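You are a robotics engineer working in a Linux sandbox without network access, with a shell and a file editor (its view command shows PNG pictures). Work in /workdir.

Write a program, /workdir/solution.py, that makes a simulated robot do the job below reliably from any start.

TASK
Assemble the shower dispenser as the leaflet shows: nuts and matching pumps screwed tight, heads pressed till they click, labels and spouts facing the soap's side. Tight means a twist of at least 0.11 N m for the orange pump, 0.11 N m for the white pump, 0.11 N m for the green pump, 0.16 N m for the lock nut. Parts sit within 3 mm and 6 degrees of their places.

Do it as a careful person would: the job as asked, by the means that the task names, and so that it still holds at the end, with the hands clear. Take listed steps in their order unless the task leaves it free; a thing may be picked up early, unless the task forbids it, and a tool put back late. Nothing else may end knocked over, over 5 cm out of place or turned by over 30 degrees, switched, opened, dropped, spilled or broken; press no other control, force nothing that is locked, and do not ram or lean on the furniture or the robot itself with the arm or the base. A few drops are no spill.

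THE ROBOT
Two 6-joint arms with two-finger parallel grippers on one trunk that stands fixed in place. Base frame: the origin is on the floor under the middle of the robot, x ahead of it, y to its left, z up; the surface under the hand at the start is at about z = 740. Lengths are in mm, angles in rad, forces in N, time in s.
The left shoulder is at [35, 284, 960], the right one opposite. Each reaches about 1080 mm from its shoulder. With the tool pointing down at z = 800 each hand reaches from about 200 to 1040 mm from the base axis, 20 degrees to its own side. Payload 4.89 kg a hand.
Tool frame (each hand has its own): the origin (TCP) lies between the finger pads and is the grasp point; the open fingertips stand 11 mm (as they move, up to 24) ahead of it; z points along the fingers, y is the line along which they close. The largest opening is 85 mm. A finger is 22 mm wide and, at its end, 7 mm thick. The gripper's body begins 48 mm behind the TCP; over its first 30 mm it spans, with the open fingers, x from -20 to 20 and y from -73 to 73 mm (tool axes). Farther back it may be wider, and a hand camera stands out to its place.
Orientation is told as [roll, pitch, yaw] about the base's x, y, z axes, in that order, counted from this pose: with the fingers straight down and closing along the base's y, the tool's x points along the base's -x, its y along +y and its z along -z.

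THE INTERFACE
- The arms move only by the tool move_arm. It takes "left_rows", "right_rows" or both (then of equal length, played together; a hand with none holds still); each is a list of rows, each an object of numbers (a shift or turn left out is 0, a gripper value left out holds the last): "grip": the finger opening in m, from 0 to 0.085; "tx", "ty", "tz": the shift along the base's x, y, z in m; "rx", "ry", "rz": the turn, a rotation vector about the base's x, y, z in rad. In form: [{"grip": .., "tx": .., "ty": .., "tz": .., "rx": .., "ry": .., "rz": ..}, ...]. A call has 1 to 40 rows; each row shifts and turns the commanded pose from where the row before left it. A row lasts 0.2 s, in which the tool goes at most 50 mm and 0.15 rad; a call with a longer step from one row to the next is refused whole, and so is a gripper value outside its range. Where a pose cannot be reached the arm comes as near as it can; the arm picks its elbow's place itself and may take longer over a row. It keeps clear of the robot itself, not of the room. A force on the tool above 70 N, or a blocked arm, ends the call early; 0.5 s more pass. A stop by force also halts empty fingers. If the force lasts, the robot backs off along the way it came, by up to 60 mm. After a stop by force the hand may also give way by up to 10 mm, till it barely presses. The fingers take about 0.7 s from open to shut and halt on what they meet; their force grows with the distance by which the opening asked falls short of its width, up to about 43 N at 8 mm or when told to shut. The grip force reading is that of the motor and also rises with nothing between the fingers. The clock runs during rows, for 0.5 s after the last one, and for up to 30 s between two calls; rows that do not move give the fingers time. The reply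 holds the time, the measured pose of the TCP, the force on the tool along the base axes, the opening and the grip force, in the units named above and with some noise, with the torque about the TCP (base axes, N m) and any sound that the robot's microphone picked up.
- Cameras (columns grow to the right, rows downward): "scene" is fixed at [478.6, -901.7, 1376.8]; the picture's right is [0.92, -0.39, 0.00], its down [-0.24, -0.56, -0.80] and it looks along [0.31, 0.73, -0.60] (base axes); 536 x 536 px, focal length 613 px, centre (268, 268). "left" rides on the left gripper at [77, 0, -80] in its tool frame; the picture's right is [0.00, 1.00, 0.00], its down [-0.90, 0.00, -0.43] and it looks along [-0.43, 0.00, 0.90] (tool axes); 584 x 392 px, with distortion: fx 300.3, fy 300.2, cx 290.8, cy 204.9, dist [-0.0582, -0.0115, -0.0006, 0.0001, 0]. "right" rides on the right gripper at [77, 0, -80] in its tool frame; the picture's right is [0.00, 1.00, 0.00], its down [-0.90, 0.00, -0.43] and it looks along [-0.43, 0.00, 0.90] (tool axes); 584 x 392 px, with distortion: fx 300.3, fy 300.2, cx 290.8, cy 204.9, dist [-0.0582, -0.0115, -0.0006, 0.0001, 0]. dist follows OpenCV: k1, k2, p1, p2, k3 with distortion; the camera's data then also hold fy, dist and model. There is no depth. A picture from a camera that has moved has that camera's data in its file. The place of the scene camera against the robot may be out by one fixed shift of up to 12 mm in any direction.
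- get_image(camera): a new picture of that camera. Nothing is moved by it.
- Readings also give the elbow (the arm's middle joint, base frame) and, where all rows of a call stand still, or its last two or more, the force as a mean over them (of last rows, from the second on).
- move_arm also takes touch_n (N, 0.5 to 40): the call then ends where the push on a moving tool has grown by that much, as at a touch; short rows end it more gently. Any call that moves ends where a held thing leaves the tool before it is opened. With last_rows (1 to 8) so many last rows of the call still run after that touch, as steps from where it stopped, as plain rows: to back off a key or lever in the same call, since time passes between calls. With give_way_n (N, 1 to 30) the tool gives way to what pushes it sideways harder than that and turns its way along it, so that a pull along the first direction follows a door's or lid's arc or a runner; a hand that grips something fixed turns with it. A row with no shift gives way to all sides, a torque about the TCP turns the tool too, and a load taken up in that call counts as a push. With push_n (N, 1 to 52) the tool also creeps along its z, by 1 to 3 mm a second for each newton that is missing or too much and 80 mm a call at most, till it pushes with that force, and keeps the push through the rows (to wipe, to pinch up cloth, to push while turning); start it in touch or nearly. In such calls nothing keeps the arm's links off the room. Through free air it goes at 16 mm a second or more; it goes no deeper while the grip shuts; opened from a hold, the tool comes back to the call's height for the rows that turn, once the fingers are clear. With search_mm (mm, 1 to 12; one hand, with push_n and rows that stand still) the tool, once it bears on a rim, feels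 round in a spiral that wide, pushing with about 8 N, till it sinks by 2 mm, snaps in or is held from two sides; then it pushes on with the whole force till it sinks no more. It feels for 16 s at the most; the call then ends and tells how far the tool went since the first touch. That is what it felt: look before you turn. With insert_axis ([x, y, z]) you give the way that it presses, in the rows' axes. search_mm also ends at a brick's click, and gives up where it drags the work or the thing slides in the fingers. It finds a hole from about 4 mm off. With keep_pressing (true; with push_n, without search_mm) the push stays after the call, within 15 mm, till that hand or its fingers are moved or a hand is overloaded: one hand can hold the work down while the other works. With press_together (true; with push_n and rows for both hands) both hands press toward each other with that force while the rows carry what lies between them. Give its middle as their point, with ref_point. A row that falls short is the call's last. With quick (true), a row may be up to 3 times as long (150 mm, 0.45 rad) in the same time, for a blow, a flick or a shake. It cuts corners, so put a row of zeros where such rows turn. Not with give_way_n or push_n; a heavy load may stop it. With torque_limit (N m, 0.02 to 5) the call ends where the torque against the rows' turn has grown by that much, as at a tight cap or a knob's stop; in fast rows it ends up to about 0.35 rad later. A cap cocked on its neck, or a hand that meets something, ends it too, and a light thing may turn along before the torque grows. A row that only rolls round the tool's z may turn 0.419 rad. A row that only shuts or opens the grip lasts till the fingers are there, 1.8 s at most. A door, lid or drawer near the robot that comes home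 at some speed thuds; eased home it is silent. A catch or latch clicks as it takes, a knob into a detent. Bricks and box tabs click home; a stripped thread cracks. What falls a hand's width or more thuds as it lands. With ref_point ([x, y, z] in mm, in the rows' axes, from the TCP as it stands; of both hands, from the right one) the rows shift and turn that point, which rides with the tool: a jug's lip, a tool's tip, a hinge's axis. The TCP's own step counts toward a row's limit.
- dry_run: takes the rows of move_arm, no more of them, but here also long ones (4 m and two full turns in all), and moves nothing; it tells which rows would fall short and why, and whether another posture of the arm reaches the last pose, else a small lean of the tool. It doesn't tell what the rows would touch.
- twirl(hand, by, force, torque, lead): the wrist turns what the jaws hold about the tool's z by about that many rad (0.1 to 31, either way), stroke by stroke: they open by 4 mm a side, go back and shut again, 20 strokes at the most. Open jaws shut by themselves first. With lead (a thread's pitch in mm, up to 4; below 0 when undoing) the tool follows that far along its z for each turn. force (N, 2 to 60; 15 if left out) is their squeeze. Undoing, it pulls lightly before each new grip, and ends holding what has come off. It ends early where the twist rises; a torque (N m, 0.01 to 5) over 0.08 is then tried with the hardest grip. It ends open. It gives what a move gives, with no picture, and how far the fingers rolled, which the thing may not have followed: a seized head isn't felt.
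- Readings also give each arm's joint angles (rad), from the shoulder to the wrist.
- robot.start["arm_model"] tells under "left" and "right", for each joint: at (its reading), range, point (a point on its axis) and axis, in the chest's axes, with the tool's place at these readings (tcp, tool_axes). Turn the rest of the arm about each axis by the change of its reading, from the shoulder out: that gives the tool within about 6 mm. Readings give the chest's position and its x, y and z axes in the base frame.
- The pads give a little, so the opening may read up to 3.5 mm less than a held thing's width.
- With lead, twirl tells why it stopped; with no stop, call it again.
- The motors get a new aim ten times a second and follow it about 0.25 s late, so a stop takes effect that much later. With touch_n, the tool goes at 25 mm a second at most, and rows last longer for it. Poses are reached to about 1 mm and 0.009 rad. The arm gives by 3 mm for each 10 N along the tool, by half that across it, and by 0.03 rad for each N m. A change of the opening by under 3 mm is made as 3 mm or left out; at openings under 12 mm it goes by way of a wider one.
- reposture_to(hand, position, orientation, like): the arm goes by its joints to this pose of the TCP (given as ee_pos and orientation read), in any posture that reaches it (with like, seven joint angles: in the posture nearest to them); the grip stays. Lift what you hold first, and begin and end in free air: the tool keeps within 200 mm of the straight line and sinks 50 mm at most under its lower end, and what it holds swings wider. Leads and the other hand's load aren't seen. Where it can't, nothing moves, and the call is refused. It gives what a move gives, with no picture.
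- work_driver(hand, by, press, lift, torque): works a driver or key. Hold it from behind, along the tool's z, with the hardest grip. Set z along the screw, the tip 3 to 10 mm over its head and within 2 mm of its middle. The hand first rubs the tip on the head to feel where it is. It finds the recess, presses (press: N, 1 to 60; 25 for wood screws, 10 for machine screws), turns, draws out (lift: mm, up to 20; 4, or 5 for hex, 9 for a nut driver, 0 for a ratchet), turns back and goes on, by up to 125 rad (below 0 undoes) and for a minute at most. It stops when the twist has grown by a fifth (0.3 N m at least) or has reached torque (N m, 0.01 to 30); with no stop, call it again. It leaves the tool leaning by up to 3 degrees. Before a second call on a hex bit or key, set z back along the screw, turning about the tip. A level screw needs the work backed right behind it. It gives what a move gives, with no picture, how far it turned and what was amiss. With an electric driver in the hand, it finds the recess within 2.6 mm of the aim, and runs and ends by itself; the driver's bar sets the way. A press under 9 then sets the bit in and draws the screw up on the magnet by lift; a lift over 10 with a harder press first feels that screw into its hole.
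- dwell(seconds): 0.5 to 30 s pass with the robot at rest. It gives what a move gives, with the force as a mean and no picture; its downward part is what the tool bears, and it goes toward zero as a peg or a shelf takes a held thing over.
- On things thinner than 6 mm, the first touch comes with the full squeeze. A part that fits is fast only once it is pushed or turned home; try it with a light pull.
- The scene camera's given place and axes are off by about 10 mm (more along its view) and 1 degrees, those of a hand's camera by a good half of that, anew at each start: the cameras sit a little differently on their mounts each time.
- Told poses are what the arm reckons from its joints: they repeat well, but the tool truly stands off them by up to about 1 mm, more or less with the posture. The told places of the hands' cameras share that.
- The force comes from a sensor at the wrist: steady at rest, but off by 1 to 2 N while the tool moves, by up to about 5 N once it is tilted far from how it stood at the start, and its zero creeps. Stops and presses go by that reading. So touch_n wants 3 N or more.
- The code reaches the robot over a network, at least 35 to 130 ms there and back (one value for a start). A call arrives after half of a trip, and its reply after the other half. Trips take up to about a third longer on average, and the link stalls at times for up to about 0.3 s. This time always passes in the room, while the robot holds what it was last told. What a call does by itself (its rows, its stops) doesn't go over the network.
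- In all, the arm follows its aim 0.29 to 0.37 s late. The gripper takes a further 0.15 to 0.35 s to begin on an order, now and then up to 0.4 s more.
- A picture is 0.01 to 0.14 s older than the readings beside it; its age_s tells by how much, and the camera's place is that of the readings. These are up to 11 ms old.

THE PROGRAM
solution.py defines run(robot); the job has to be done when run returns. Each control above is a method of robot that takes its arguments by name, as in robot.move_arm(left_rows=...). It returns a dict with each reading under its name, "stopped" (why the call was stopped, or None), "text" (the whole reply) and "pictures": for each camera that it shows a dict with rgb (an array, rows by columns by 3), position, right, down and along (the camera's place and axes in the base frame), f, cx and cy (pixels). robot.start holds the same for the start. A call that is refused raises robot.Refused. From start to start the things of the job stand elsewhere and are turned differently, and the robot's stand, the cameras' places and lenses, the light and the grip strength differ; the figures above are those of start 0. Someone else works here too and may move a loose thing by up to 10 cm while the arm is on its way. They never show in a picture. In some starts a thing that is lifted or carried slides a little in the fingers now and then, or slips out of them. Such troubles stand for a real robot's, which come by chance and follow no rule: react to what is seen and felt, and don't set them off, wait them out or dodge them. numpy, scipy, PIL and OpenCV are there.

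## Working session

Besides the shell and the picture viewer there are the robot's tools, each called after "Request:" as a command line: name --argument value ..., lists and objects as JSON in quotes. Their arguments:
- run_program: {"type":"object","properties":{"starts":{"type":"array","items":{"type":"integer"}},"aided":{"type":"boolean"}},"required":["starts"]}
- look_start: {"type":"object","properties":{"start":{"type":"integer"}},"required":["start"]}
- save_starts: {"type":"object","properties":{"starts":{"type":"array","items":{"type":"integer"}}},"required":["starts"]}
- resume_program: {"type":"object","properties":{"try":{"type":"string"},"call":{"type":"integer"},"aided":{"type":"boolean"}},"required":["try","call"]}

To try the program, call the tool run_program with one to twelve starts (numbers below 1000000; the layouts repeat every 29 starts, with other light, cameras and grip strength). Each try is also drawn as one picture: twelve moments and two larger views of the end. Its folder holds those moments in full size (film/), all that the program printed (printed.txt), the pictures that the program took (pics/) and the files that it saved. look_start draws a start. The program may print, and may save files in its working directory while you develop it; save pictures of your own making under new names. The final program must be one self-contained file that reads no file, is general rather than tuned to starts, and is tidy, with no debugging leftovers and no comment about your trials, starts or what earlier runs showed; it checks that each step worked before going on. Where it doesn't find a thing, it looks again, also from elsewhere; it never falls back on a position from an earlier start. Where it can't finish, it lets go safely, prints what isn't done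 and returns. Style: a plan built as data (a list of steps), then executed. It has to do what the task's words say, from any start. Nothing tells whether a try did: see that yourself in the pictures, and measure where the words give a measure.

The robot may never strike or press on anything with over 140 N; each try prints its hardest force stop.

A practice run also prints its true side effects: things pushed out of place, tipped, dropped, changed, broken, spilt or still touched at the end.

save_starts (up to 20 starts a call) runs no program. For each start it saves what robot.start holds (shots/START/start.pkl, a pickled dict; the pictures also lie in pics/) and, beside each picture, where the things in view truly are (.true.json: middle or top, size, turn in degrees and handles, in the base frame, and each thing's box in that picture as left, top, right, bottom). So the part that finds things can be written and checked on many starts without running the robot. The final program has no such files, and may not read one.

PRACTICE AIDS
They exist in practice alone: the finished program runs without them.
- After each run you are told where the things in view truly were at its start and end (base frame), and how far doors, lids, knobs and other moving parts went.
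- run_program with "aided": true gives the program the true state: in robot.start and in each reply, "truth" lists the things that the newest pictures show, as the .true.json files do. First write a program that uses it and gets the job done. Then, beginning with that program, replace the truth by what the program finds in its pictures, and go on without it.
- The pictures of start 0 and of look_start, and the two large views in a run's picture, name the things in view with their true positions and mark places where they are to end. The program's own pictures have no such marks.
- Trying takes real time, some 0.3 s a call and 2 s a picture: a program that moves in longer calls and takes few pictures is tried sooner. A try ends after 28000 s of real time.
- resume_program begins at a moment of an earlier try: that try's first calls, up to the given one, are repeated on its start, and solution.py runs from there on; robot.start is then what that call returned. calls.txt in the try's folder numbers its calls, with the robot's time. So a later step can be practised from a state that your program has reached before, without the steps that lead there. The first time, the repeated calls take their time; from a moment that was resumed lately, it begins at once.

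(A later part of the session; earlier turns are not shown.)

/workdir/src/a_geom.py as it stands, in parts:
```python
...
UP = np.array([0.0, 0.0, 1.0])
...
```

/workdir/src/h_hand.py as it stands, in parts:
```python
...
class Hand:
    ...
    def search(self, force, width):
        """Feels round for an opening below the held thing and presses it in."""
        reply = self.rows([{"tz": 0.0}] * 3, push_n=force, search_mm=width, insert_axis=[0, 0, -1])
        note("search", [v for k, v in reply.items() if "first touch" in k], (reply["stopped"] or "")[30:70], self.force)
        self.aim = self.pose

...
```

```bash
cd /workdir; ls runs/039_start245 | grep -v "^v\|^s0"; for r in 245 248 250; do echo "=== $r"; grep -n -B9 -A16 "slipped" runs/039_start$r/log.txt | grep -v verify | tail -32 | cut -c1-230; done
```

```text
calls.txt
film
film.png
log.txt
pics
printed.txt
solution.py
=== 245
87-[84 202s] lowered [-0.19 -0.06  0.3 ]
88-[89 210s] measure rack 2 [0.45 0.58 0.  ] [0. 0. 0.] 0.82
89-[89 210s] inspect white bottle 2 [ 0.7  -0.43  0.  ] [ 0.    0.   -0.02] 0.91 tipped 0.003
90-[89 210s] ===== lay lay the green bottle at x = 72 mm of the rack
91-[89 210s] take green bottle right tilts 0.0 0.0 width 47.4 to [ 797. -140.  746.]
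92-[93 217s] measure green bottle 2 [-0.06 -0.31  0.  ] [0. 0. 0.] 0.96
93-[95 220s] feel None [-0.32 -0.1  -0.14] [ 0.6 -0.3  1. ]
94-[96 222s] gripped green bottle 46.1 [0.1 0.3 1.6] [ 0.21 -0.07 -0.16]
95-[99 226s] move_arm {} -> [780.9, -142.7, 911.9] [-0.005, 0.004, -1.419] 37.3 {'stopped': 'stopped in row 12 (right hand): the held thing left the tool; the commanded pose is now the measured one'}
96:Mishap: the green bottle slipped out of the fingers
110-[150 318s]   guess green bottle [ 724. -198.  740.] 0.57 0.82
111-[150 318s]   guess green bottle [ 724. -198.  740.] 0.48 0.81
112-[150 318s]   guess green bottle [ 718. -142.  764.] 0.46 0.4
--
132-[169 390s] measure rack 2 [-0.   -0.29  0.  ] [0. 0. 0.] 0.79
133-[169 390s] inspect green bottle 2 [-0.64  0.44  0.  ] [ 0.    0.   -0.01] 0.85 tipped 0.006
134-[169 390s] ===== lay lay the bar at x = 0 mm of the rack
135-[169 390s] take bar right tilts 0.0 0.0 width 39.6 to [797. -68. 846.]
136-[173 398s] measure bar 2 [-0.27  0.81  0.  ] [0. 0. 0.] 0.96
137-[175 402s] feel None [-0.08  0.81 -0.39] [ 0.7 -0.6  1.1]
138-[176 403s] gripped bar 40.0 [ 0.3 -0.5  2. ] [-0.81  0.08  0.29]
139-[180 409s]   seen bar [ 0.47  0.15 -0.27] [-0.  0.  0.] 0.84 apart 0.25 
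140-[181 412s] move_arm {} -> [797.0, -66.5, 929.2] [0.0, 0.0, 1.574] 30.1 {'stopped': 'stopped in row 8 (right hand): the held thing left the tool; the commanded pose is now the measured one'}
141:Mishap: the bar slipped out of the fingers
154-[232 504s]   guess bar [654. -92. 740.] 0.59 0.52
155-[232 504s]   guess bar [656. -91. 752.] 0.58 0.52
156-[232 504s]   guess bar [650. -72. 740.] 0.56 0.35
157-[232 504s]   guess bar [652. -72. 752.] 0.55 0.34
=== 248
259-[375 1398s] push 35 [809.4 -66.1 927.3] 1.0 [-3.3 -1.  36. ] None
260-[380 1406s] measure rack 2 [-0.22 -0.03  0.  ] [ 0.  0. -0.] 0.87
261-[380 1406s] inspect head 2 [ 0.28 -0.1   0.  ] [0. 0. 0.] 0.86 tipped 0.015
262-[380 1406s] ===== press press the head at x = 72 mm of the rack
263-[380 1406s] take head left tilts 0.0 0.0 width 23.8 to [665.   1. 740.]
264-[385 1424s] measure head 2 [ 0.12 -0.01  0.  ] [0. 0. 0.] 0.92
265-[387 1428s] feel None [-0.06 -0.22 -0.24] [-1.2 -1.8  0.4]
266-[388 1429s] gripped head 23.5 [-1.1 -1.5  0.2] [ 0.17 -0.15  0.24]
267-[391 1434s] move_arm {} -> [937.0, 238.9, 916.0] [-0.002, -0.002, 0.502] 14.0 {'heard': 'thud', 'stopped': 'stopped in row 11 (left hand): the held thing left the tool; the commanded pose is now the measured one'}
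268:Mishap: the head slipped out of the fingers
273-[443 1534s]   guess head [970. 201. 740.] 0.48 0.55
274-[443 1534s]   guess head [973. 197. 760.] 0.47 0.56
275-[443 1534s]   guess head [970. 201. 740.] 0.43 0.44
276-[443 1534s]   guess head [970. 201. 740.] 0.41 0.5
277-[443 1534s]   guess head [970. 201. 740.] 0.41 0.54
278-[443 1534s]   guess head [970. 200. 740.] 0.41 0.45
279-[443 1534s]   guess head [973. 203. 763.] 0.4 0.56
280-[443 1534s]   guess head [970. 201. 740.] 0.4 0.55
281-[443 1534s]   guess head [973. 197. 757.] 0.4 0.0
282-[443 1534s]   guess head [974. 202. 763.] 0.39 0.51
283-[443 1534s]   guess head [973. 197. 759.] 0.39 0.49
284-[443 1534s]   guess head [969. 200. 764.] 0.39 0.48
=== 250
145-[170 695s] twirled 0.44
146-[175 702s] measure rack 2 [-0.08  0.17  0.  ] [ 0.  0. -0.] 0.69
147-[175 702s] inspect nut 2 [ 0.1  -0.84  0.  ] [0. 0. 0.] 0.87 tipped 0.002
148-[175 702s] ===== screw screw the orange pump at x = -72 mm of the rack
149-[175 702s] take orange pump right tilts 0.28 0.28 width 17.8 to [681.  54. 754.]
150-[179 711s] measure orange pump 2 [-0.12 -0.37  0.31] [-0.01 -0.01 -0.  ] 0.83
151-[181 715s] feel None [-0.04 -0.   -0.25] [ 0.1 -0.6  0.1]
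152-[182 717s] gripped orange pump 18.0 [ 0.2 -0.5  0.1] [0.17 0.03 0.52]
153-[185 726s] move_arm {} -> [677.4, 59.1, 970.2] [-0.005, -0.278, -1.047] 8.4 {'heard': 'thud', 'stopped': 'stopped in row 32 (right hand): the held thing left the tool; the commanded pose is now the measured one'}
154:Mishap: the orange pump slipped out of the fingers
155-[186 732s] move_arm {} -> [700.1, -505.4, 1039.7] [0.0, 0.0, 0.27] 85.3 {'heard': 'thud'}
165-[234 818s]   guess orange pump [ 548. -482.  754.] 0.11 0.36
166-[234 818s]   guess orange pump [612. 529. 753.] 0.11 0.31
167-[234 818s]   tumble orange pump [794.   3. 857.] [ 0.71  0.69 -0.16] 0.42 [0.36, 0.31]
168-[234 818s]   guess white pump [ 801. -302.  755.] 0.89 0.91
169-[234 818s]   guess orange pump [ 548. -482.  754.] 0.11 0.36
170-[234 818s]   guess orange pump [612. 529. 753.] 0.11 0.31
```

View /workdir/runs/039_start250/film.png

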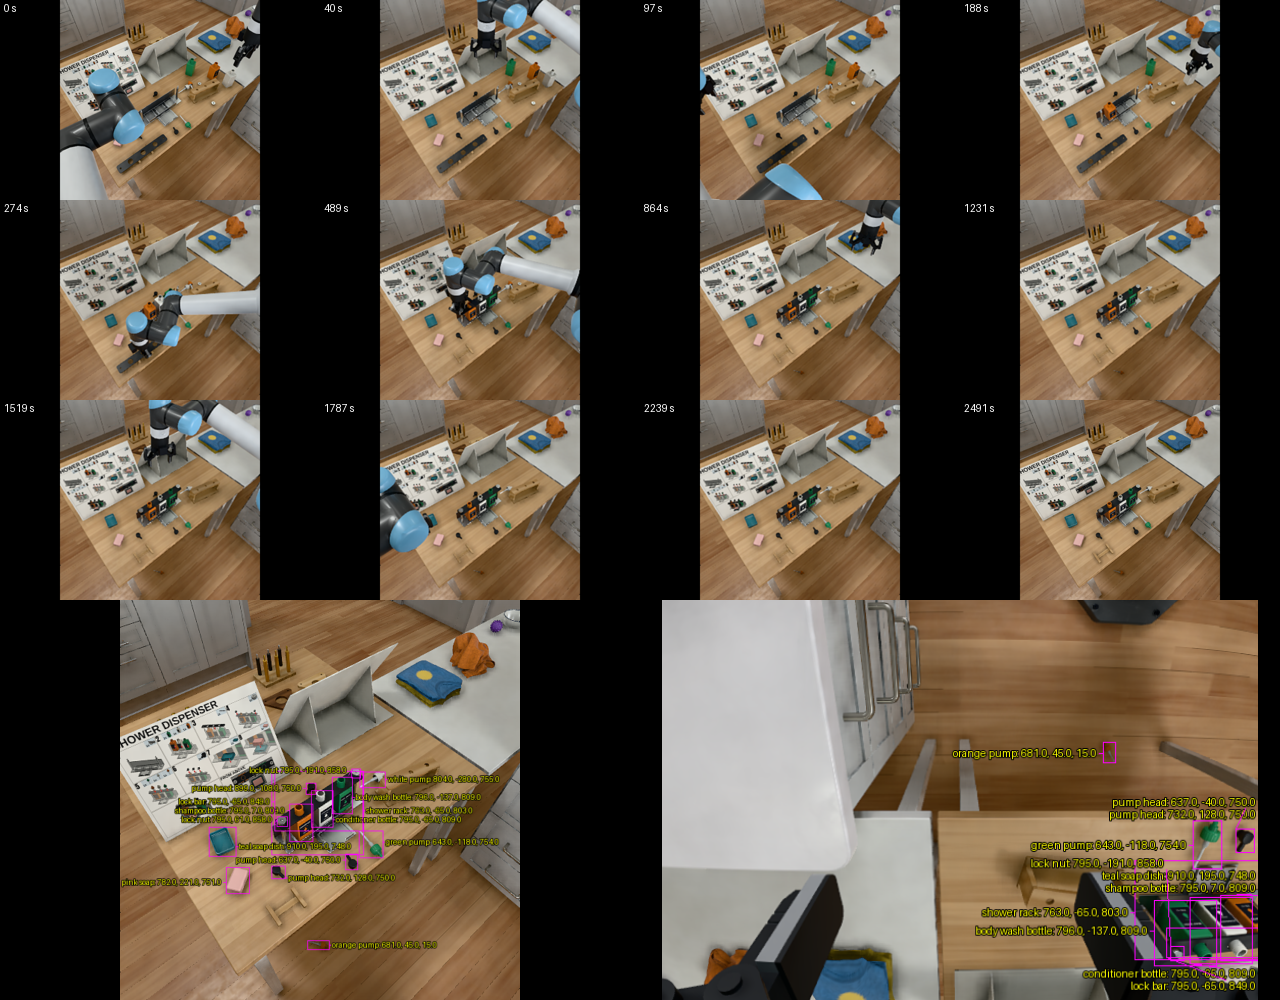

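```bash
cd /workdir; grep -E "found|tumble" runs/039_start245/log.txt | tail -12 | cut -c1-200;  grep -E "found|tumble" runs/039_start248/log.txt | tail -4 | cut -c1-200; grep -E "verify (bar|head|nut)" runs/039_start24[58]/log.txt | tail -20; cat dev/crop.py; python dev/crop.py 039_start245:182:232:654,-91,750 039_start248:392:443:971,208,750
```

```text
[50 93s] found head (array([898.8,  97.7, 740. ]), -9)
[50 93s] found orange pump (array([ 632. , -318.4,  756. ]), -130)
[50 93s] found green pump (array([ 748.3, -433.3,  754.5]), 20)
[50 93s] found nut (array([ 920.6, -235. ,  740. ]), 3)
[50 93s] found nut (array([627.5, -31.3, 740. ]), -2)
[50 93s] found white pump (array([ 879.3, -324.2,  755.6]), -175)
[150 318s]   tumble green bottle [ 724. -198.  740.] [-0. -0.  1.] 0.85 [0.82, 0.28]
[150 318s] found green bottle (array([ 724.1, -197.9,  740. ]), 5)
[232 504s]   tumble bar [654. -91. 746.] [0.38 0.08 0.92] 0.93 [0.52, 0.26]
[232 504s]   tumble nut [614. -33. 743.] [0.43 0.07 0.9 ] 0.94 [0.61, 0.0]
[232 504s] found bar (array([654.1, -91.3, 746.5]), 102)
[232 504s] found nut (array([614.4, -32.5, 743.2]), 10)
[50 95s] found nut (array([ 948.8, -205.9,  740. ]), 2)
[50 95s] found white pump (array([ 815.9, -442.1,  754.3]), -33)
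[443 1534s]   tumble head [960. 199. 750.] [ 1.   -0.03 -0.03] 0.84 [0.55, 0.39]
[443 1534s] found head (array([959.9, 199.1, 749.7]), 77)
runs/039_start245/log.txt:[432 915s] verify nut [-0.1  0.1  0. ] 0.99
runs/039_start245/log.txt:[432 915s] verify nut [0.1 0.2 0. ] 0.89
runs/039_start245/log.txt:[482 1011s] verify bar [0.1 0.4 0.9] 0.93
runs/039_start245/log.txt:[482 1011s] verify head [0.1 0.  0. ] 0.93
runs/039_start245/log.txt:[482 1011s] verify head [ 0.1 -0.   0. ] 0.96
runs/039_start245/log.txt:[482 1011s] verify head [0.2 0.  0. ] 0.88
runs/039_start245/log.txt:[482 1011s] verify nut [-0.1  0.1  0. ] 1.0
runs/039_start245/log.txt:[482 1011s] verify nut [0.2 0.1 0.3] 0.89
runs/039_start245/log.txt:[532 1107s] verify bar [-0.4 -0.3  0.4] 0.93
runs/039_start245/log.txt:[532 1107s] verify head [0. 0. 0.] 0.95
runs/039_start245/log.txt:[532 1107s] verify head [-0.1  0.   0. ] 0.95
runs/039_start245/log.txt:[532 1107s] verify head [-0. -0.  0.] 0.93
runs/039_start245/log.txt:[532 1107s] verify nut [ 0.1 -0.1  0. ] 0.97
runs/039_start245/log.txt:[532 1107s] verify nut [-0.1  0.1 -0.4] 0.91
runs/039_start248/log.txt:[493 1654s] verify head [0.3 0.  0.9] 0.8
runs/039_start248/log.txt:[543 1751s] verify head [-0.4 -0.  -0.6] 0.77
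runs/039_start248/log.txt:[593 1847s] verify head [ 0.1 -0.1 -0.1] 0.85
runs/039_start248/log.txt:[643 1943s] verify head [ 0.1 -0.1  0. ] 0.7
runs/039_start248/log.txt:[693 2039s] verify head [-0.1  0.  -0.2] 0.74
runs/039_start248/log.txt:[743 2136s] verify head [-0.2  0.   0. ] 0.85
exec(open('/workdir/dev/offline.py').read())
# usage: crop.py run:from:to:x,y,z ...  -> the nearest views of that point, enlarged
ims=[];N=int(os.environ.get('N',5));S=int(os.environ.get('S',80))
for a in sys.argv[1:]:
    r,f,t,p=a.split(':');run=R(r);c=np.array(p.split(','),float)
    ns=[n for n in sorted(int(f[-8:-4]) for f in glob.glob(run+'/v*.pkl')) if int(f)<=n<=int(t)]
    V=[(n,lv(run,n)) for n in ns];V=[(n,v) for n,v in V if in_sight(v,c[None],[it for it in v.items if it[0] not in (HEAD,NUT)])[0]]
    row=[]
    for n,v in sorted(V,key=lambda nv:np.linalg.norm(nv[1].eye-c))[:N]:
        s=int(S*300/np.linalg.norm(v.eye-c))
        im=cv2.getRectSubPix(v.rgb,(s,s),tuple(map(float,v.project(c))))[::-1,::-1,::-1]
        im=cv2.resize(im,(250,250),interpolation=cv2.INTER_CUBIC);cv2.putText(im,f'{r[-3:]} {n}',(3,15),0,0.5,(0,0,255),1);row.append(im)
    ims.append(np.hstack(row+[np.zeros((250,250,3),np.uint8)]*(N-len(row))))
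cv2.imwrite('/workdir/pics/m.png',np.vstack(ims))
```

View /workdir/pics/m.png

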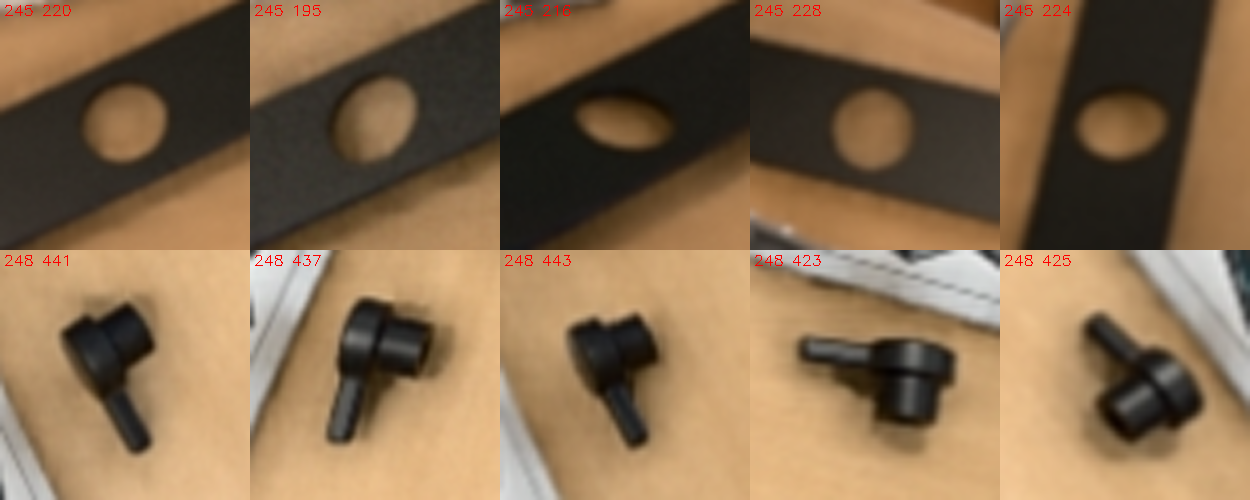

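```bash
cd /workdir; for r in 239 240 241 242 243 244 246 247 249; do echo "== $r"; awk '/===== lay lay the dish/{f=1} f' runs/039_start$r/log.txt | grep -E "inspect|measure rack|take soap|lowered|seen soap|gripped soap" | sed -e 's/^\[[0-9]* [0-9]*s\] *//' | tail -9 | cut -c1-120; done; cat runs/039_start242/printed.txt | head
```

```text
== 239
seen soap [ 0.38 -0.04 -0.42] [ 0.   -0.01 -0.  ] 0.91 apart 0.16 
take soap left tilts 0.28 0.28 width 60.8 to [ 767. -113.  750.]
gripped soap 61.9 [ 0.  -0.6  1.3] [ 0.25 -0.28 -0.25]
seen soap [ 0.77 -0.07 -0.91] [-0.  0.  0.] 0.91 apart 0.22 
seen soap [ 0.09  0.01 -0.58] [-0.   -0.02  0.  ] 0.95 apart 0.31 
measure rack 2 [0.51 0.04 0.  ] [ 0.  0. -0.] 0.83
lowered [-0.37 -0.11  3.6 ]
measure rack 2 [-0.33  0.06  0.  ] [0. 0. 0.] 0.83
inspect soap 2 [-0.01  0.42 -0.  ] [0.   0.   0.01] 0.98 tipped 0.001
== 240
inspect dish 2 [ 0.75 -0.93  0.  ] [ 0.    0.   -0.01] 0.83 tipped 0.001
take soap left tilts 0.28 0.28 width 60.8 to [ 740. -102.  750.]
gripped soap 62.0 [ 0.1 -0.9  0.6] [-0.37  0.13  0.45]
seen soap [ 0.64  0.17 -0.2 ] [-0. -0.  0.] 0.98 apart 0.37 
seen soap [ 0.7  -0.06 -0.41] [-0. -0.  0.] 0.98 apart 0.3 
measure rack 2 [ 0.83 -0.41  0.  ] [0. 0. 0.] 0.77
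lowered [0.14 0.14 4.  ]
measure rack 2 [-1.29 -0.06  0.  ] [0. 0. 0.] 0.87
inspect soap 2 [ 0.56  1.41 -0.  ] [ 0.  0. -0.] 1.0 tipped 0.001
== 241
inspect dish 2 [-0.98 -0.42  0.  ] [0.   0.   0.02] 0.89 tipped 0.001
take soap left tilts 0.28 0.28 width 60.8 to [742.  -3. 750.]
gripped soap 62.0 [-0.2  0.9  0.8] [-0.16  0.67  0.08]
seen soap [ 0.13  0.15 -0.15] [ 0.   -0.01 -0.  ] 0.95 apart 0.11 
seen soap [ 0.62  0.06 -0.39] [ 0.    0.01 -0.  ] 1.0 apart 0.21 
measure rack 2 [1.37 0.14 0.  ] [ 0.  0. -0.] 0.89
lowered [ 0.8  -0.26  3.7 ]
measure rack 2 [-1.   0.1  0. ] [0. 0. 0.] 0.91
inspect soap 2 [ 1.7  -0.35 -0.  ] [0.   0.   0.01] 1.0 tipped 0.001
== 242
inspect dish 2 [-0.85 -1.17  0.  ] [ 0.  0. -0.] 0.87 tipped 0.008
take soap left tilts 0.28 0.28 width 60.8 to [728. -15. 750.]
gripped soap 62.0 [ 0.2 -2.2  1. ] [0.19 0.3  0.6 ]
seen soap [ 1.42  0.01 -1.03] [-0.  0. -0.] 0.99 apart 0.57 
seen soap [ 1.67  0.1  -0.87] [-0.    0.01 -0.  ] 1.0 apart 0.79 
measure rack 2 [ 1.42 -0.07  0.  ] [0.   0.   0.01] 0.78
lowered [0.11 0.03 4.1 ]
measure rack 2 [-1.49 -0.26  0.  ] [ 0.  0. -0.] 0.89
inspect soap 2 [ 1.23 -1.46 -0.  ] [0.   0.   0.02] 0.98 tipped 0.001
== 243
seen soap [-0.39 -0.11 -0.27] [-0.    0.11  0.  ] 1.0 apart 1.33 SLID
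take soap left tilts 0.28 0.28 width 60.8 to [732. -64. 750.]
gripped soap 62.0 [-0.2 -0.3  0.6] [-0.   -0.08 -0.17]
seen soap [-0.59 -0.06 -0.27] [-0.    0.07  0.  ] 0.96 apart 1.11 SLID
seen soap [-0.05 -0.05 -0.96] [-0.    0.09  0.  ] 1.0 apart 1.13 SLID
measure rack 2 [0.09 0.12 0.  ] [ 0.  0. -0.] 0.7
lowered [ 0.1  -0.51  5.36]
measure rack 2 [0.13 0.06 0.  ] [0. 0. 0.] 0.83
inspect soap 2 [ 1.09 -0.83 -0.  ] [ 0.    0.   -0.01] 1.0 tipped 0.001
== 244
inspect dish 2 [-0.32 -0.77  0.  ] [ 0.  0. -0.] 0.89 tipped 0.011
take soap left tilts 0.28 0.28 width 60.8 to [ 734. -101.  750.]
gripped soap 62.0 [0.5 0.5 1.1] [-0.34  0.19 -0.81]
seen soap [ 0.62 -0.03 -0.77] [-0. -0.  0.] 0.95 apart 0.2 
seen soap [ 1.15 -0.11 -0.97] [ 0.  0. -0.] 0.96 apart 0.36 
measure rack 2 [ 1.39 -0.19  0.  ] [ 0.  0. -0.] 0.86
lowered [ 0.43 -0.51  2.2 ]
measure rack 2 [-0.97 -0.05  0.  ] [0. 0. 0.] 0.85
inspect soap 2 [ 1.36 -0.09 -0.  ] [ 0.  0. -0.] 1.0 tipped 0.001
== 246
inspect dish 2 [-0.32  0.3   0.  ] [ 0.  0. -0.] 0.8 tipped 0.01
take soap left tilts 0.28 0.28 width 60.8 to [ 729. -165.  750.]
gripped soap 62.0 [-0.6  0.5 -0.3] [ 0.77 -0.35 -0.08]
seen soap [ 0.52  0.01 -0.79] [ 0.  0. -0.] 0.95 apart 0.16 
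seen soap [ 1.15  0.12 -1.02] [-0.    0.01 -0.  ] 0.94 apart 0.33 
measure rack 2 [0.05 0.35 0.  ] [0. 0. 0.] 0.79
lowered [0.25 0.26 3.9 ]
measure rack 2 [-0.02 -0.23  0.  ] [ 0.  0. -0.] 0.85
inspect soap 2 [-0.23 -0.4  -0.  ] [0.   0.   0.02] 1.0 tipped 0.0
== 247
inspect dish 2 [-0.53  0.65  0.  ] [ 0.    0.   -0.01] 0.77 tipped 0.007
take soap right tilts 0.28 0.28 width 60.8 to [ 729. -166.  750.]
gripped soap 62.0 [0.1 0.6 1. ] [-0.1   0.13 -0.35]
seen soap [ 0.07 -0.03  0.12] [0. 0. 0.] 0.98 apart 0.12 
seen soap [ 0.72 -0.02 -1.09] [-0.    0.01  0.  ] 1.0 apart 0.19 
measure rack 2 [0.86 0.44 0.  ] [0. 0. 0.] 0.85
lowered [-0.  -0.1  3.3]
measure rack 2 [-0.36  0.12  0.  ] [ 0.  0. -0.] 0.89
inspect soap 2 [ 0.21  0.1  -0.  ] [ 0.  0. -0.] 1.0 tipped 0.0
== 249
inspect dish 2 [-0.09 -1.62  0.  ] [ 0.    0.   -0.01] 0.94 tipped 0.005
take soap left tilts 0.28 0.28 width 60.8 to [781.  46. 750.]
gripped soap 62.0 [-2.   0.7 -0.2] [-0.16  0.3  -0.44]
seen soap [-0.29  0.14 -0.4 ] [ 0.    0.01 -0.  ] 0.86 apart 0.47 
seen soap [-0.35  0.1  -0.44] [ 0.    0.01 -0.  ] 0.99 apart 0.52 
measure rack 2 [0.18 0.74 0.  ] [ 0.    0.   -0.01] 0.86
lowered [ 0.4  -0.13  2.8 ]
measure rack 2 [ 0.92 -0.87  0.  ] [0.   0.   0.01] 0.87
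inspect soap 2 [ 0.85  0.15 -0.  ] [ 0.    0.   -0.01] 1.0 tipped 0.0
calls 460, real 2239s, cpu 74s
```

```bash
cd /workdir; python - <<'E'
import glob,re
for r in sorted(glob.glob('runs/03[1-9]_*')+glob.glob('runs/02[5-8]_*')):
    try: L=open(r+'/log.txt').read().splitlines()
    except: continue
    end='GAVE UP' if any('Giving' in l or 'Not done' in l for l in L) else 'ok'
    for i,l in enumerate(L):
        if 'left the tool' in l and l.startswith('['):
            p=re.search(r'-> (\[.*?\])',l)[1];row=re.search(r'row (\d+)',l)[1]
            take=[x for x in L[:i] if ' take ' in x][-1];name=re.search(r'take (.*?) (left|right)',take)[1]
            f=next((x for x in L[i:] if ' found '+name in x),'')
            print(r[5:],name.ljust(14),p.ljust(26),'row',row.ljust(3),f.split(name)[-1].replace('array','')[:40].ljust(40),end)
E
cat src/c_solid.py
```

```text
025_start123 nut            [753.4, -133.7, 791.3]     row 4    (([ 758. , -133.8,  740. ]), 0)         GAVE UP


# ---------------------------------------------------------------- shapes

FAR = 25.0  # larger gaps are all alike


def outline(length, width, corner, z, x=0.0, y=0.0):
    """A closed rectangle with round corners, level at height z."""
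    points = []
    for quarter, (sx, sy) in enumerate(((1, 1), (-1, 1), (-1, -1), (1, -1))):
        for angle in (quarter + np.linspace(0, 1, 7 if corner else 1)) * np.pi / 2:
            points.append((x + sx * (length / 2 - corner) + corner * np.cos(angle),
                           y + sy * (width / 2 - corner) + corner * np.sin(angle), z))
    return np.array(points + points[:1])


def ring(diameter, z, x=0.0, y=0.0):
    return outline(diameter, diameter, diameter / 2, z, x, y)


class Solid:
    """An upright block with round corners and, by `edge`, a rounded top and bottom."""

    def __init__(self, length, width, bottom, top, corner=0.0, edge=0.0, x=0.0, y=0.0, colour=None, traced=True,
                 blends=False):
        self.middle = np.array([x, y, (bottom + top) / 2])
        self.half = np.array([length, width, top - bottom]) / 2
        self.corner, self.colour = corner, colour
        self.traced = traced  # its outline shows as an edge
        self.blends = blends  # it looks like the table, and things may lie on it
        layers = []
        for angle in np.linspace(0, np.pi / 2, 4 if edge else 1):
            inset, rise = edge * (1 - np.cos(angle)), edge * (1 - np.sin(angle))
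            for z in (bottom + rise, top - rise):
                layers.append(outline(length - 2 * inset, width - 2 * inset, max(corner - inset, 0), z, x, y))
        self.points = np.unique(np.vstack(layers).round(4), axis=0)
        self.faces = np.unique(ConvexHull(self.points).equations.round(3), axis=0)

    def gap(self, points):
        """The signed distance of points, given in the solid's frame."""
        def outside(a, b):
            return np.hypot(a.clip(0), b.clip(0)) + np.maximum(a, b).clip(max=0)

        x, y, z = np.moveaxis(abs(points - self.middle) - self.half, -1, 0)
        return outside(outside(x + self.corner, y + self.corner) - self.corner, z)

    def samples(self):
        """Points that fill the solid evenly."""
        axes = [np.linspace(-half, half, int(half / 7) + 2) for half in self.half]
        grid = np.stack(np.meshgrid(*axes), -1).reshape(-1, 3)
        return self.middle + grid - unit(grid * (1, 1, 0)) * self.gap(self.middle + grid).clip(0)[:, None]

    def hides(self, eye, points):
        """Which points lie behind or inside this solid as seen from the eye."""
        rays = points - eye
        radius = np.linalg.norm(self.half)
        near = np.flatnonzero(np.linalg.norm(np.cross(unit(rays), self.middle - eye), axis=1) < radius)
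        hidden = np.zeros(len(points), bool)
        if len(near):
            speed = rays[near] @ self.faces[:, :3].T
            speed[abs(speed) < 1e-9] = 1e-9
            time = -(self.faces[:, :3] @ eye + self.faces[:, 3] + 0.35) / speed
            enter = np.where(speed < 0, time, 0).max(1)
            hidden[near] = enter < np.where(speed > 0, time, 1).min(1).clip(max=1)
        return hidden


def cylinder(diameter, bottom, top, **more):
    return Solid(diameter, diameter, bottom, top, corner=diameter / 2, **more)


class Shape:
    """Solids, and the curves on them that show as edges besides their outlines."""

    def __init__(self, solids, curves=()):
        self.solids, self.curves = solids, curves
        corners = np.vstack([solid.points for solid in solids])
        self.low, self.high = corners.min(0), corners.max(0)
        self.middle = (self.low + self.high) / 2
        self.points = np.vstack([solid.samples() for solid in solids])
        self.spheres = np.pad(self.points, ((0, 0), (0, 1)))
        self.radii = np.linalg.norm(np.cross((corners - self.middle)[:, None], np.eye(3)), axis=-1).max(0)
        self.flip = shift(*solids[0].middle) @ turn(y=np.pi) @ shift(*-solids[0].middle)  # end for end
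        self.colours = {colour for solid in solids for colour in (solid.colour or "").split()}

    def skin(self, count, random):
        """Points spread over the surface, counted from the middle, and the normals there."""
        hulls = [ConvexHull(solid.points) for solid in self.solids]
        corners = np.vstack([hull.points[hull.simplices] for hull in hulls]) - self.middle
        areas = np.linalg.norm(np.cross(corners[:, 1] - corners[:, 0], corners[:, 2] - corners[:, 0]), axis=1)
        chosen = np.searchsorted(np.cumsum(areas), (np.arange(count) + 0.5) / count * areas.sum())
        return (np.einsum("nk,nkj->nj", random.dirichlet(np.ones(3), count), corners[chosen]),
                np.vstack([hull.equations[:, :3] for hull in hulls])[chosen])

    def gaps(self, pose, spheres):
        """How far each sphere is from the shape at this pose; FAR where it is nowhere near."""
        gaps = np.full(len(spheres), FAR)
        corners = carry(pose, list(itertools.product(*zip(self.low, self.high))))
        near = np.arange(len(spheres))
        for axis in (1, 0, 2):
            at, reach = spheres[near, axis], spheres[near, 3] + FAR
            near = near[(at > corners[:, axis].min() - reach) & (at < corners[:, axis].max() + reach)]
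        if len(near):
            local = carry(inverse(pose), spheres[near, :3])
            gaps[near] = np.min([solid.gap(local) for solid in self.solids], 0) - spheres[near, 3]
        return gapsTraceback (most recent call last):
  File "<stdin>", line 8, in <module>
TypeError: 'NoneType' object is not subscriptable
```

```bash
cd /workdir; cat > dev/slips.py <<'E'
import glob,re
for r in sorted(glob.glob('/workdir/runs/03[1-9]_*')+glob.glob('/workdir/runs/04*')+glob.glob('/workdir/runs/02[5-8]_*')):
    try: L=open(r+'/log.txt').read().splitlines()
    except: continue
    end='GAVE UP' if any('Giving' in l or 'Not done' in l for l in L) else 'ok'
    for i,l in enumerate(L):
        if 'left the tool' in l and '->' in l:
            p=re.search(r'-> (\[.*?\])',l)[1];row=(re.search(r'row (\d+)',l) or '??')[1]
            take=[x for x in L[:i] if ' take ' in x][-1];name=re.search(r'take (.*?) (left|right)',take)[1]
            f=next((x for x in L[i:] if ' found '+name in x),'')
            print(r[14:],name.ljust(14),p.ljust(26),'row',row.ljust(3),f.split(name)[-1].replace('array','')[:40].ljust(40),end)
E
python dev/slips.py
```

```text
025_start123 nut            [753.4, -133.7, 791.3]     row 4    (([ 758. , -133.8,  740. ]), 0)         GAVE UP
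027_start183 bar            [807.0, -3.6, 940.4]       row 7    (([749.3,  39. , 751.5]), 94)           GAVE UP
027_start189 orange bottle  [714.0, -183.0, 896.8]     row 10   False                                   GAVE UP
027_start196 bar            [781.7, 102.9, 935.6]      row 13   False                                   GAVE UP
031_start330 soap           [835.5, 164.7, 900.2]      row 24   (([838.7, 137.9, 740. ]), 130)          ok
032_start336 white bottle   [789.6, -177.1, 932.3]     row 7    (([ 788.1, -177. ,  740. ]), 54)        GAVE UP
032_start343 white bottle   [794.4, 35.2, 868.3]       row 4    False                                   GAVE UP
033_start205 white bottle   [709.2, -488.7, 929.4]     row 7    (([ 705.1, -487.5,  741.6]), 51)        ok
033_start212 orange bottle  [828.4, -25.4, 983.7]      row 21   (([ 904.3, -147.2,  766.2]), -30)       ok
033_start212 nut            [641.5, -71.0, 866.8]      row 7    (([641.8, -70.1, 740. ]), 1)            ok
033_start212 soap           [907.7, 179.8, 800.8]      row 33   (([930.4, 179.7, 740. ]), 89)           ok
034_start215 white bottle   [796.0, -271.7, 984.6]     row 25   (([ 790.8, -319.5,  740. ]), 41)        ok
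034_start215 soap           [781.2, 136.0, 913.1]      row 10   (([779.3, 136. , 740. ]), 57)           ok
034_start219 bar            [803.7, 12.3, 935.4]       row 14   (([739.3,  44. , 749. ]), -90)          GAVE UP
034_start220 soap           [915.1, 81.1, 906.4]       row 9    (([918. ,  80.9, 740. ]), 94)           ok
034_start220 soap           [833.7, -66.3, 796.7]      row 4    (([830. , -72.7, 740. ]), 149)          ok
034_start223 orange bottle  [810.6, -403.4, 987.9]     row 19   (([ 769.4, -425.8,  768.9]), -160)      GAVE UP
035_start215 soap           [781.6, 135.8, 910.7]      row 10   (([776.4, 130.5, 760.1]), -143)         ok
036_start227 nut            [735.0, -197.5, 790.9]     row 4    (([ 734.7, -197.3,  740. ]), 3)         GAVE UP
036_start227 head           [673.2, -68.0, 920.3]      row 12   (([763. ,  55. , 734.9]), 0)            GAVE UP
036_start227 head           [677.6, -70.5, 896.0]      row 10   (([795. , 104.2, 882.8]), -92)          GAVE UP
036_start228 bar            [803.0, -16.2, 937.1]      row 18   (([632.4, -50.8, 740. ]), 115)          ok
036_start228 bar            [804.7, -92.5, 874.6]      row 1    (([808.6, -92.4, 846.4]), -86)          ok
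036_start228 nut            [947.9, 38.5, 851.6]       row 6    (([953.1,  36.1, 740. ]), 3)            ok
036_start230 bar            [794.8, -15.0, 940.0]      row 8    (([727.4, -23.2, 755.6]), 78)           ok
036_start230 white pump     [769.6, -64.0, 931.4]      row 19   (([ 742.5, -110.5,  756.3]), 129)       ok
036_start231 white pump     [924.4, -219.9, 851.9]     row 13   (([ 923.5, -278.3,  754.9]), -70)       ok
036_start233 orange bottle  [861.1, -357.6, 968.5]     row 10   (([ 878.3, -417.2,  763.2]), 173)       GAVE UP
036_start233 head           [884.3, -1.6, 989.6]       row 15   (([794.5, -45.4, 883.6]), -92)          GAVE UP
036_start234 nut            [721.2, -154.2, 896.8]     row 12   (([ 611.5, -120. ,  751.4]), -166)      GAVE UP
036_start237 white bottle   [903.2, -452.4, 862.6]     row 4    (([ 903.3, -452.4,  740. ]), 19)        ok
037_start233 soap           [668.6, -4.4, 862.6]       row 6    (([670. , -13.9, 740. ]), 37)           ok
039_start240 white bottle   [827.8, -299.0, 989.3]     row 15   (([ 865.9, -190.3,  765.6]), -93)       ok
039_start245 green bottle   [780.9, -142.7, 911.9]     row 12   (([ 724.1, -197.9,  740. ]), 5)         GAVE UP
039_start245 bar            [797.0, -66.5, 929.2]      row 8    (([654.1, -91.3, 746.5]), 102)          GAVE UP
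039_start248 head           [937.0, 238.9, 916.0]      row 11   (([959.9, 199.1, 749.7]), 77)           GAVE UP
039_start250 orange pump    [677.4, 59.1, 970.2]       row 32   False                                   GAVE UP
```

```bash
cd /workdir; export OMP_NUM_THREADS=1 OPENBLAS_NUM_THREADS=1; cat src/a_geom.py | sed -n 1,100p; grep -n "def fingertip" -A4 src/*.py
```

```text
"""Assembles the shower dispenser of the leaflet with two arms and their hand cameras.

Lengths are in mm, angles in rad, forces in N. A pose is a 4 x 4 matrix in the base frame.
"""
import itertools
from dataclasses import dataclass, replace
from functools import partial

import cv2
import numpy as np
from scipy import ndimage
from scipy.optimize import least_squares
from scipy.spatial import ConvexHull
from scipy.spatial.distance import cdist
from scipy.spatial.transform import Rotation

HANDS = ("left", "right")
TABLE = 740.0
OPEN = 85.0
UP = np.array([0.0, 0.0, 1.0])


class Failed(Exception):
    """A step did not work."""


# ---------------------------------------------------------------- poses

def shift(x=0.0, y=0.0, z=0.0):
    pose = np.eye(4)
    pose[:3, 3] = x, y, z
    return pose


def turn(x=0.0, y=0.0, z=0.0):
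    """The pose that turns by the rotation vector (x, y, z)."""
    pose = np.eye(4)
    pose[:3, :3] = cv2.Rodrigues(np.array([x, y, z], float))[0]
    return pose


def inverse(pose):
    result = np.eye(4)
    result[:3, :3] = pose[:3, :3].T
    result[:3, 3] = -pose[:3, :3].T @ pose[:3, 3]
    return result


def carry(pose, points):
    return np.asarray(points, float) @ pose[:3, :3].T + pose[:3, 3]


def carry_spheres(poses, spheres):
    """The spheres (x, y, z, radius) at each of these poses."""
    poses = np.asarray(poses).reshape(-1, 4, 4)
    centres = spheres[:, :3] @ poses[:, :3, :3].transpose(0, 2, 1) + poses[:, None, :3, 3]
    return np.concatenate([centres, np.broadcast_to(spheres[:, 3:], (*centres.shape[:2], 1))], 2)


def rotation_between(start, end):
    return Rotation.from_matrix(end[:3, :3] @ start[:3, :3].T).as_rotvec()


def distance(a, b):
    return float(np.linalg.norm(a[:3, 3] - b[:3, 3]))


def yaw_of(pose):
    return float(np.arctan2(pose[1, 0], pose[0, 0]))


def wrap(angle):
    return (angle + np.pi) % (2 * np.pi) - np.pi


def unit(vectors):
    vectors = np.asarray(vectors, float)
    return vectors / np.maximum(np.linalg.norm(vectors, axis=-1, keepdims=True), 1e-9)


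def between(start, end, share):
    pose = turn(*rotation_between(start, end) * share) @ start
    pose[:3, 3] = start[:3, 3] + (end - start)[:3, 3] * share
    return pose


def levelled(pose, middle):
    """The pose turned about this point of its frame till the axis that is most nearly upright is so."""
    axis = pose[:3, abs(pose[2, :3]).argmax()]
    pivot = carry(pose, middle)
    return shift(*pivot) @ turn(*np.cross(axis * np.sign(axis[2]), UP)) @ shift(*-pivot) @ pose


def line(start, end, step=20.0, angle=0.1):
    """Poses along the straight line from start (left out) to end."""
    count = int(max(distance(start, end) / step, np.linalg.norm(rotation_between(start, end)) / angle)) + 1
    return [between(start, end, number / count) for number in range(1, count + 1)]


DOWN = turn(y=np.pi)  # the tool at orientation [0, 0, 0]
src/e_view.py:8:def fingertip(opening):
src/e_view.py-9-    """How far the fingertips stand ahead of the TCP at this opening."""
src/e_view.py-10-    return np.sqrt(57.5 ** 2 - (opening / 2 - 5.5) ** 2) - 33.0
src/e_view.py-11-
src/e_view.py-12-
```

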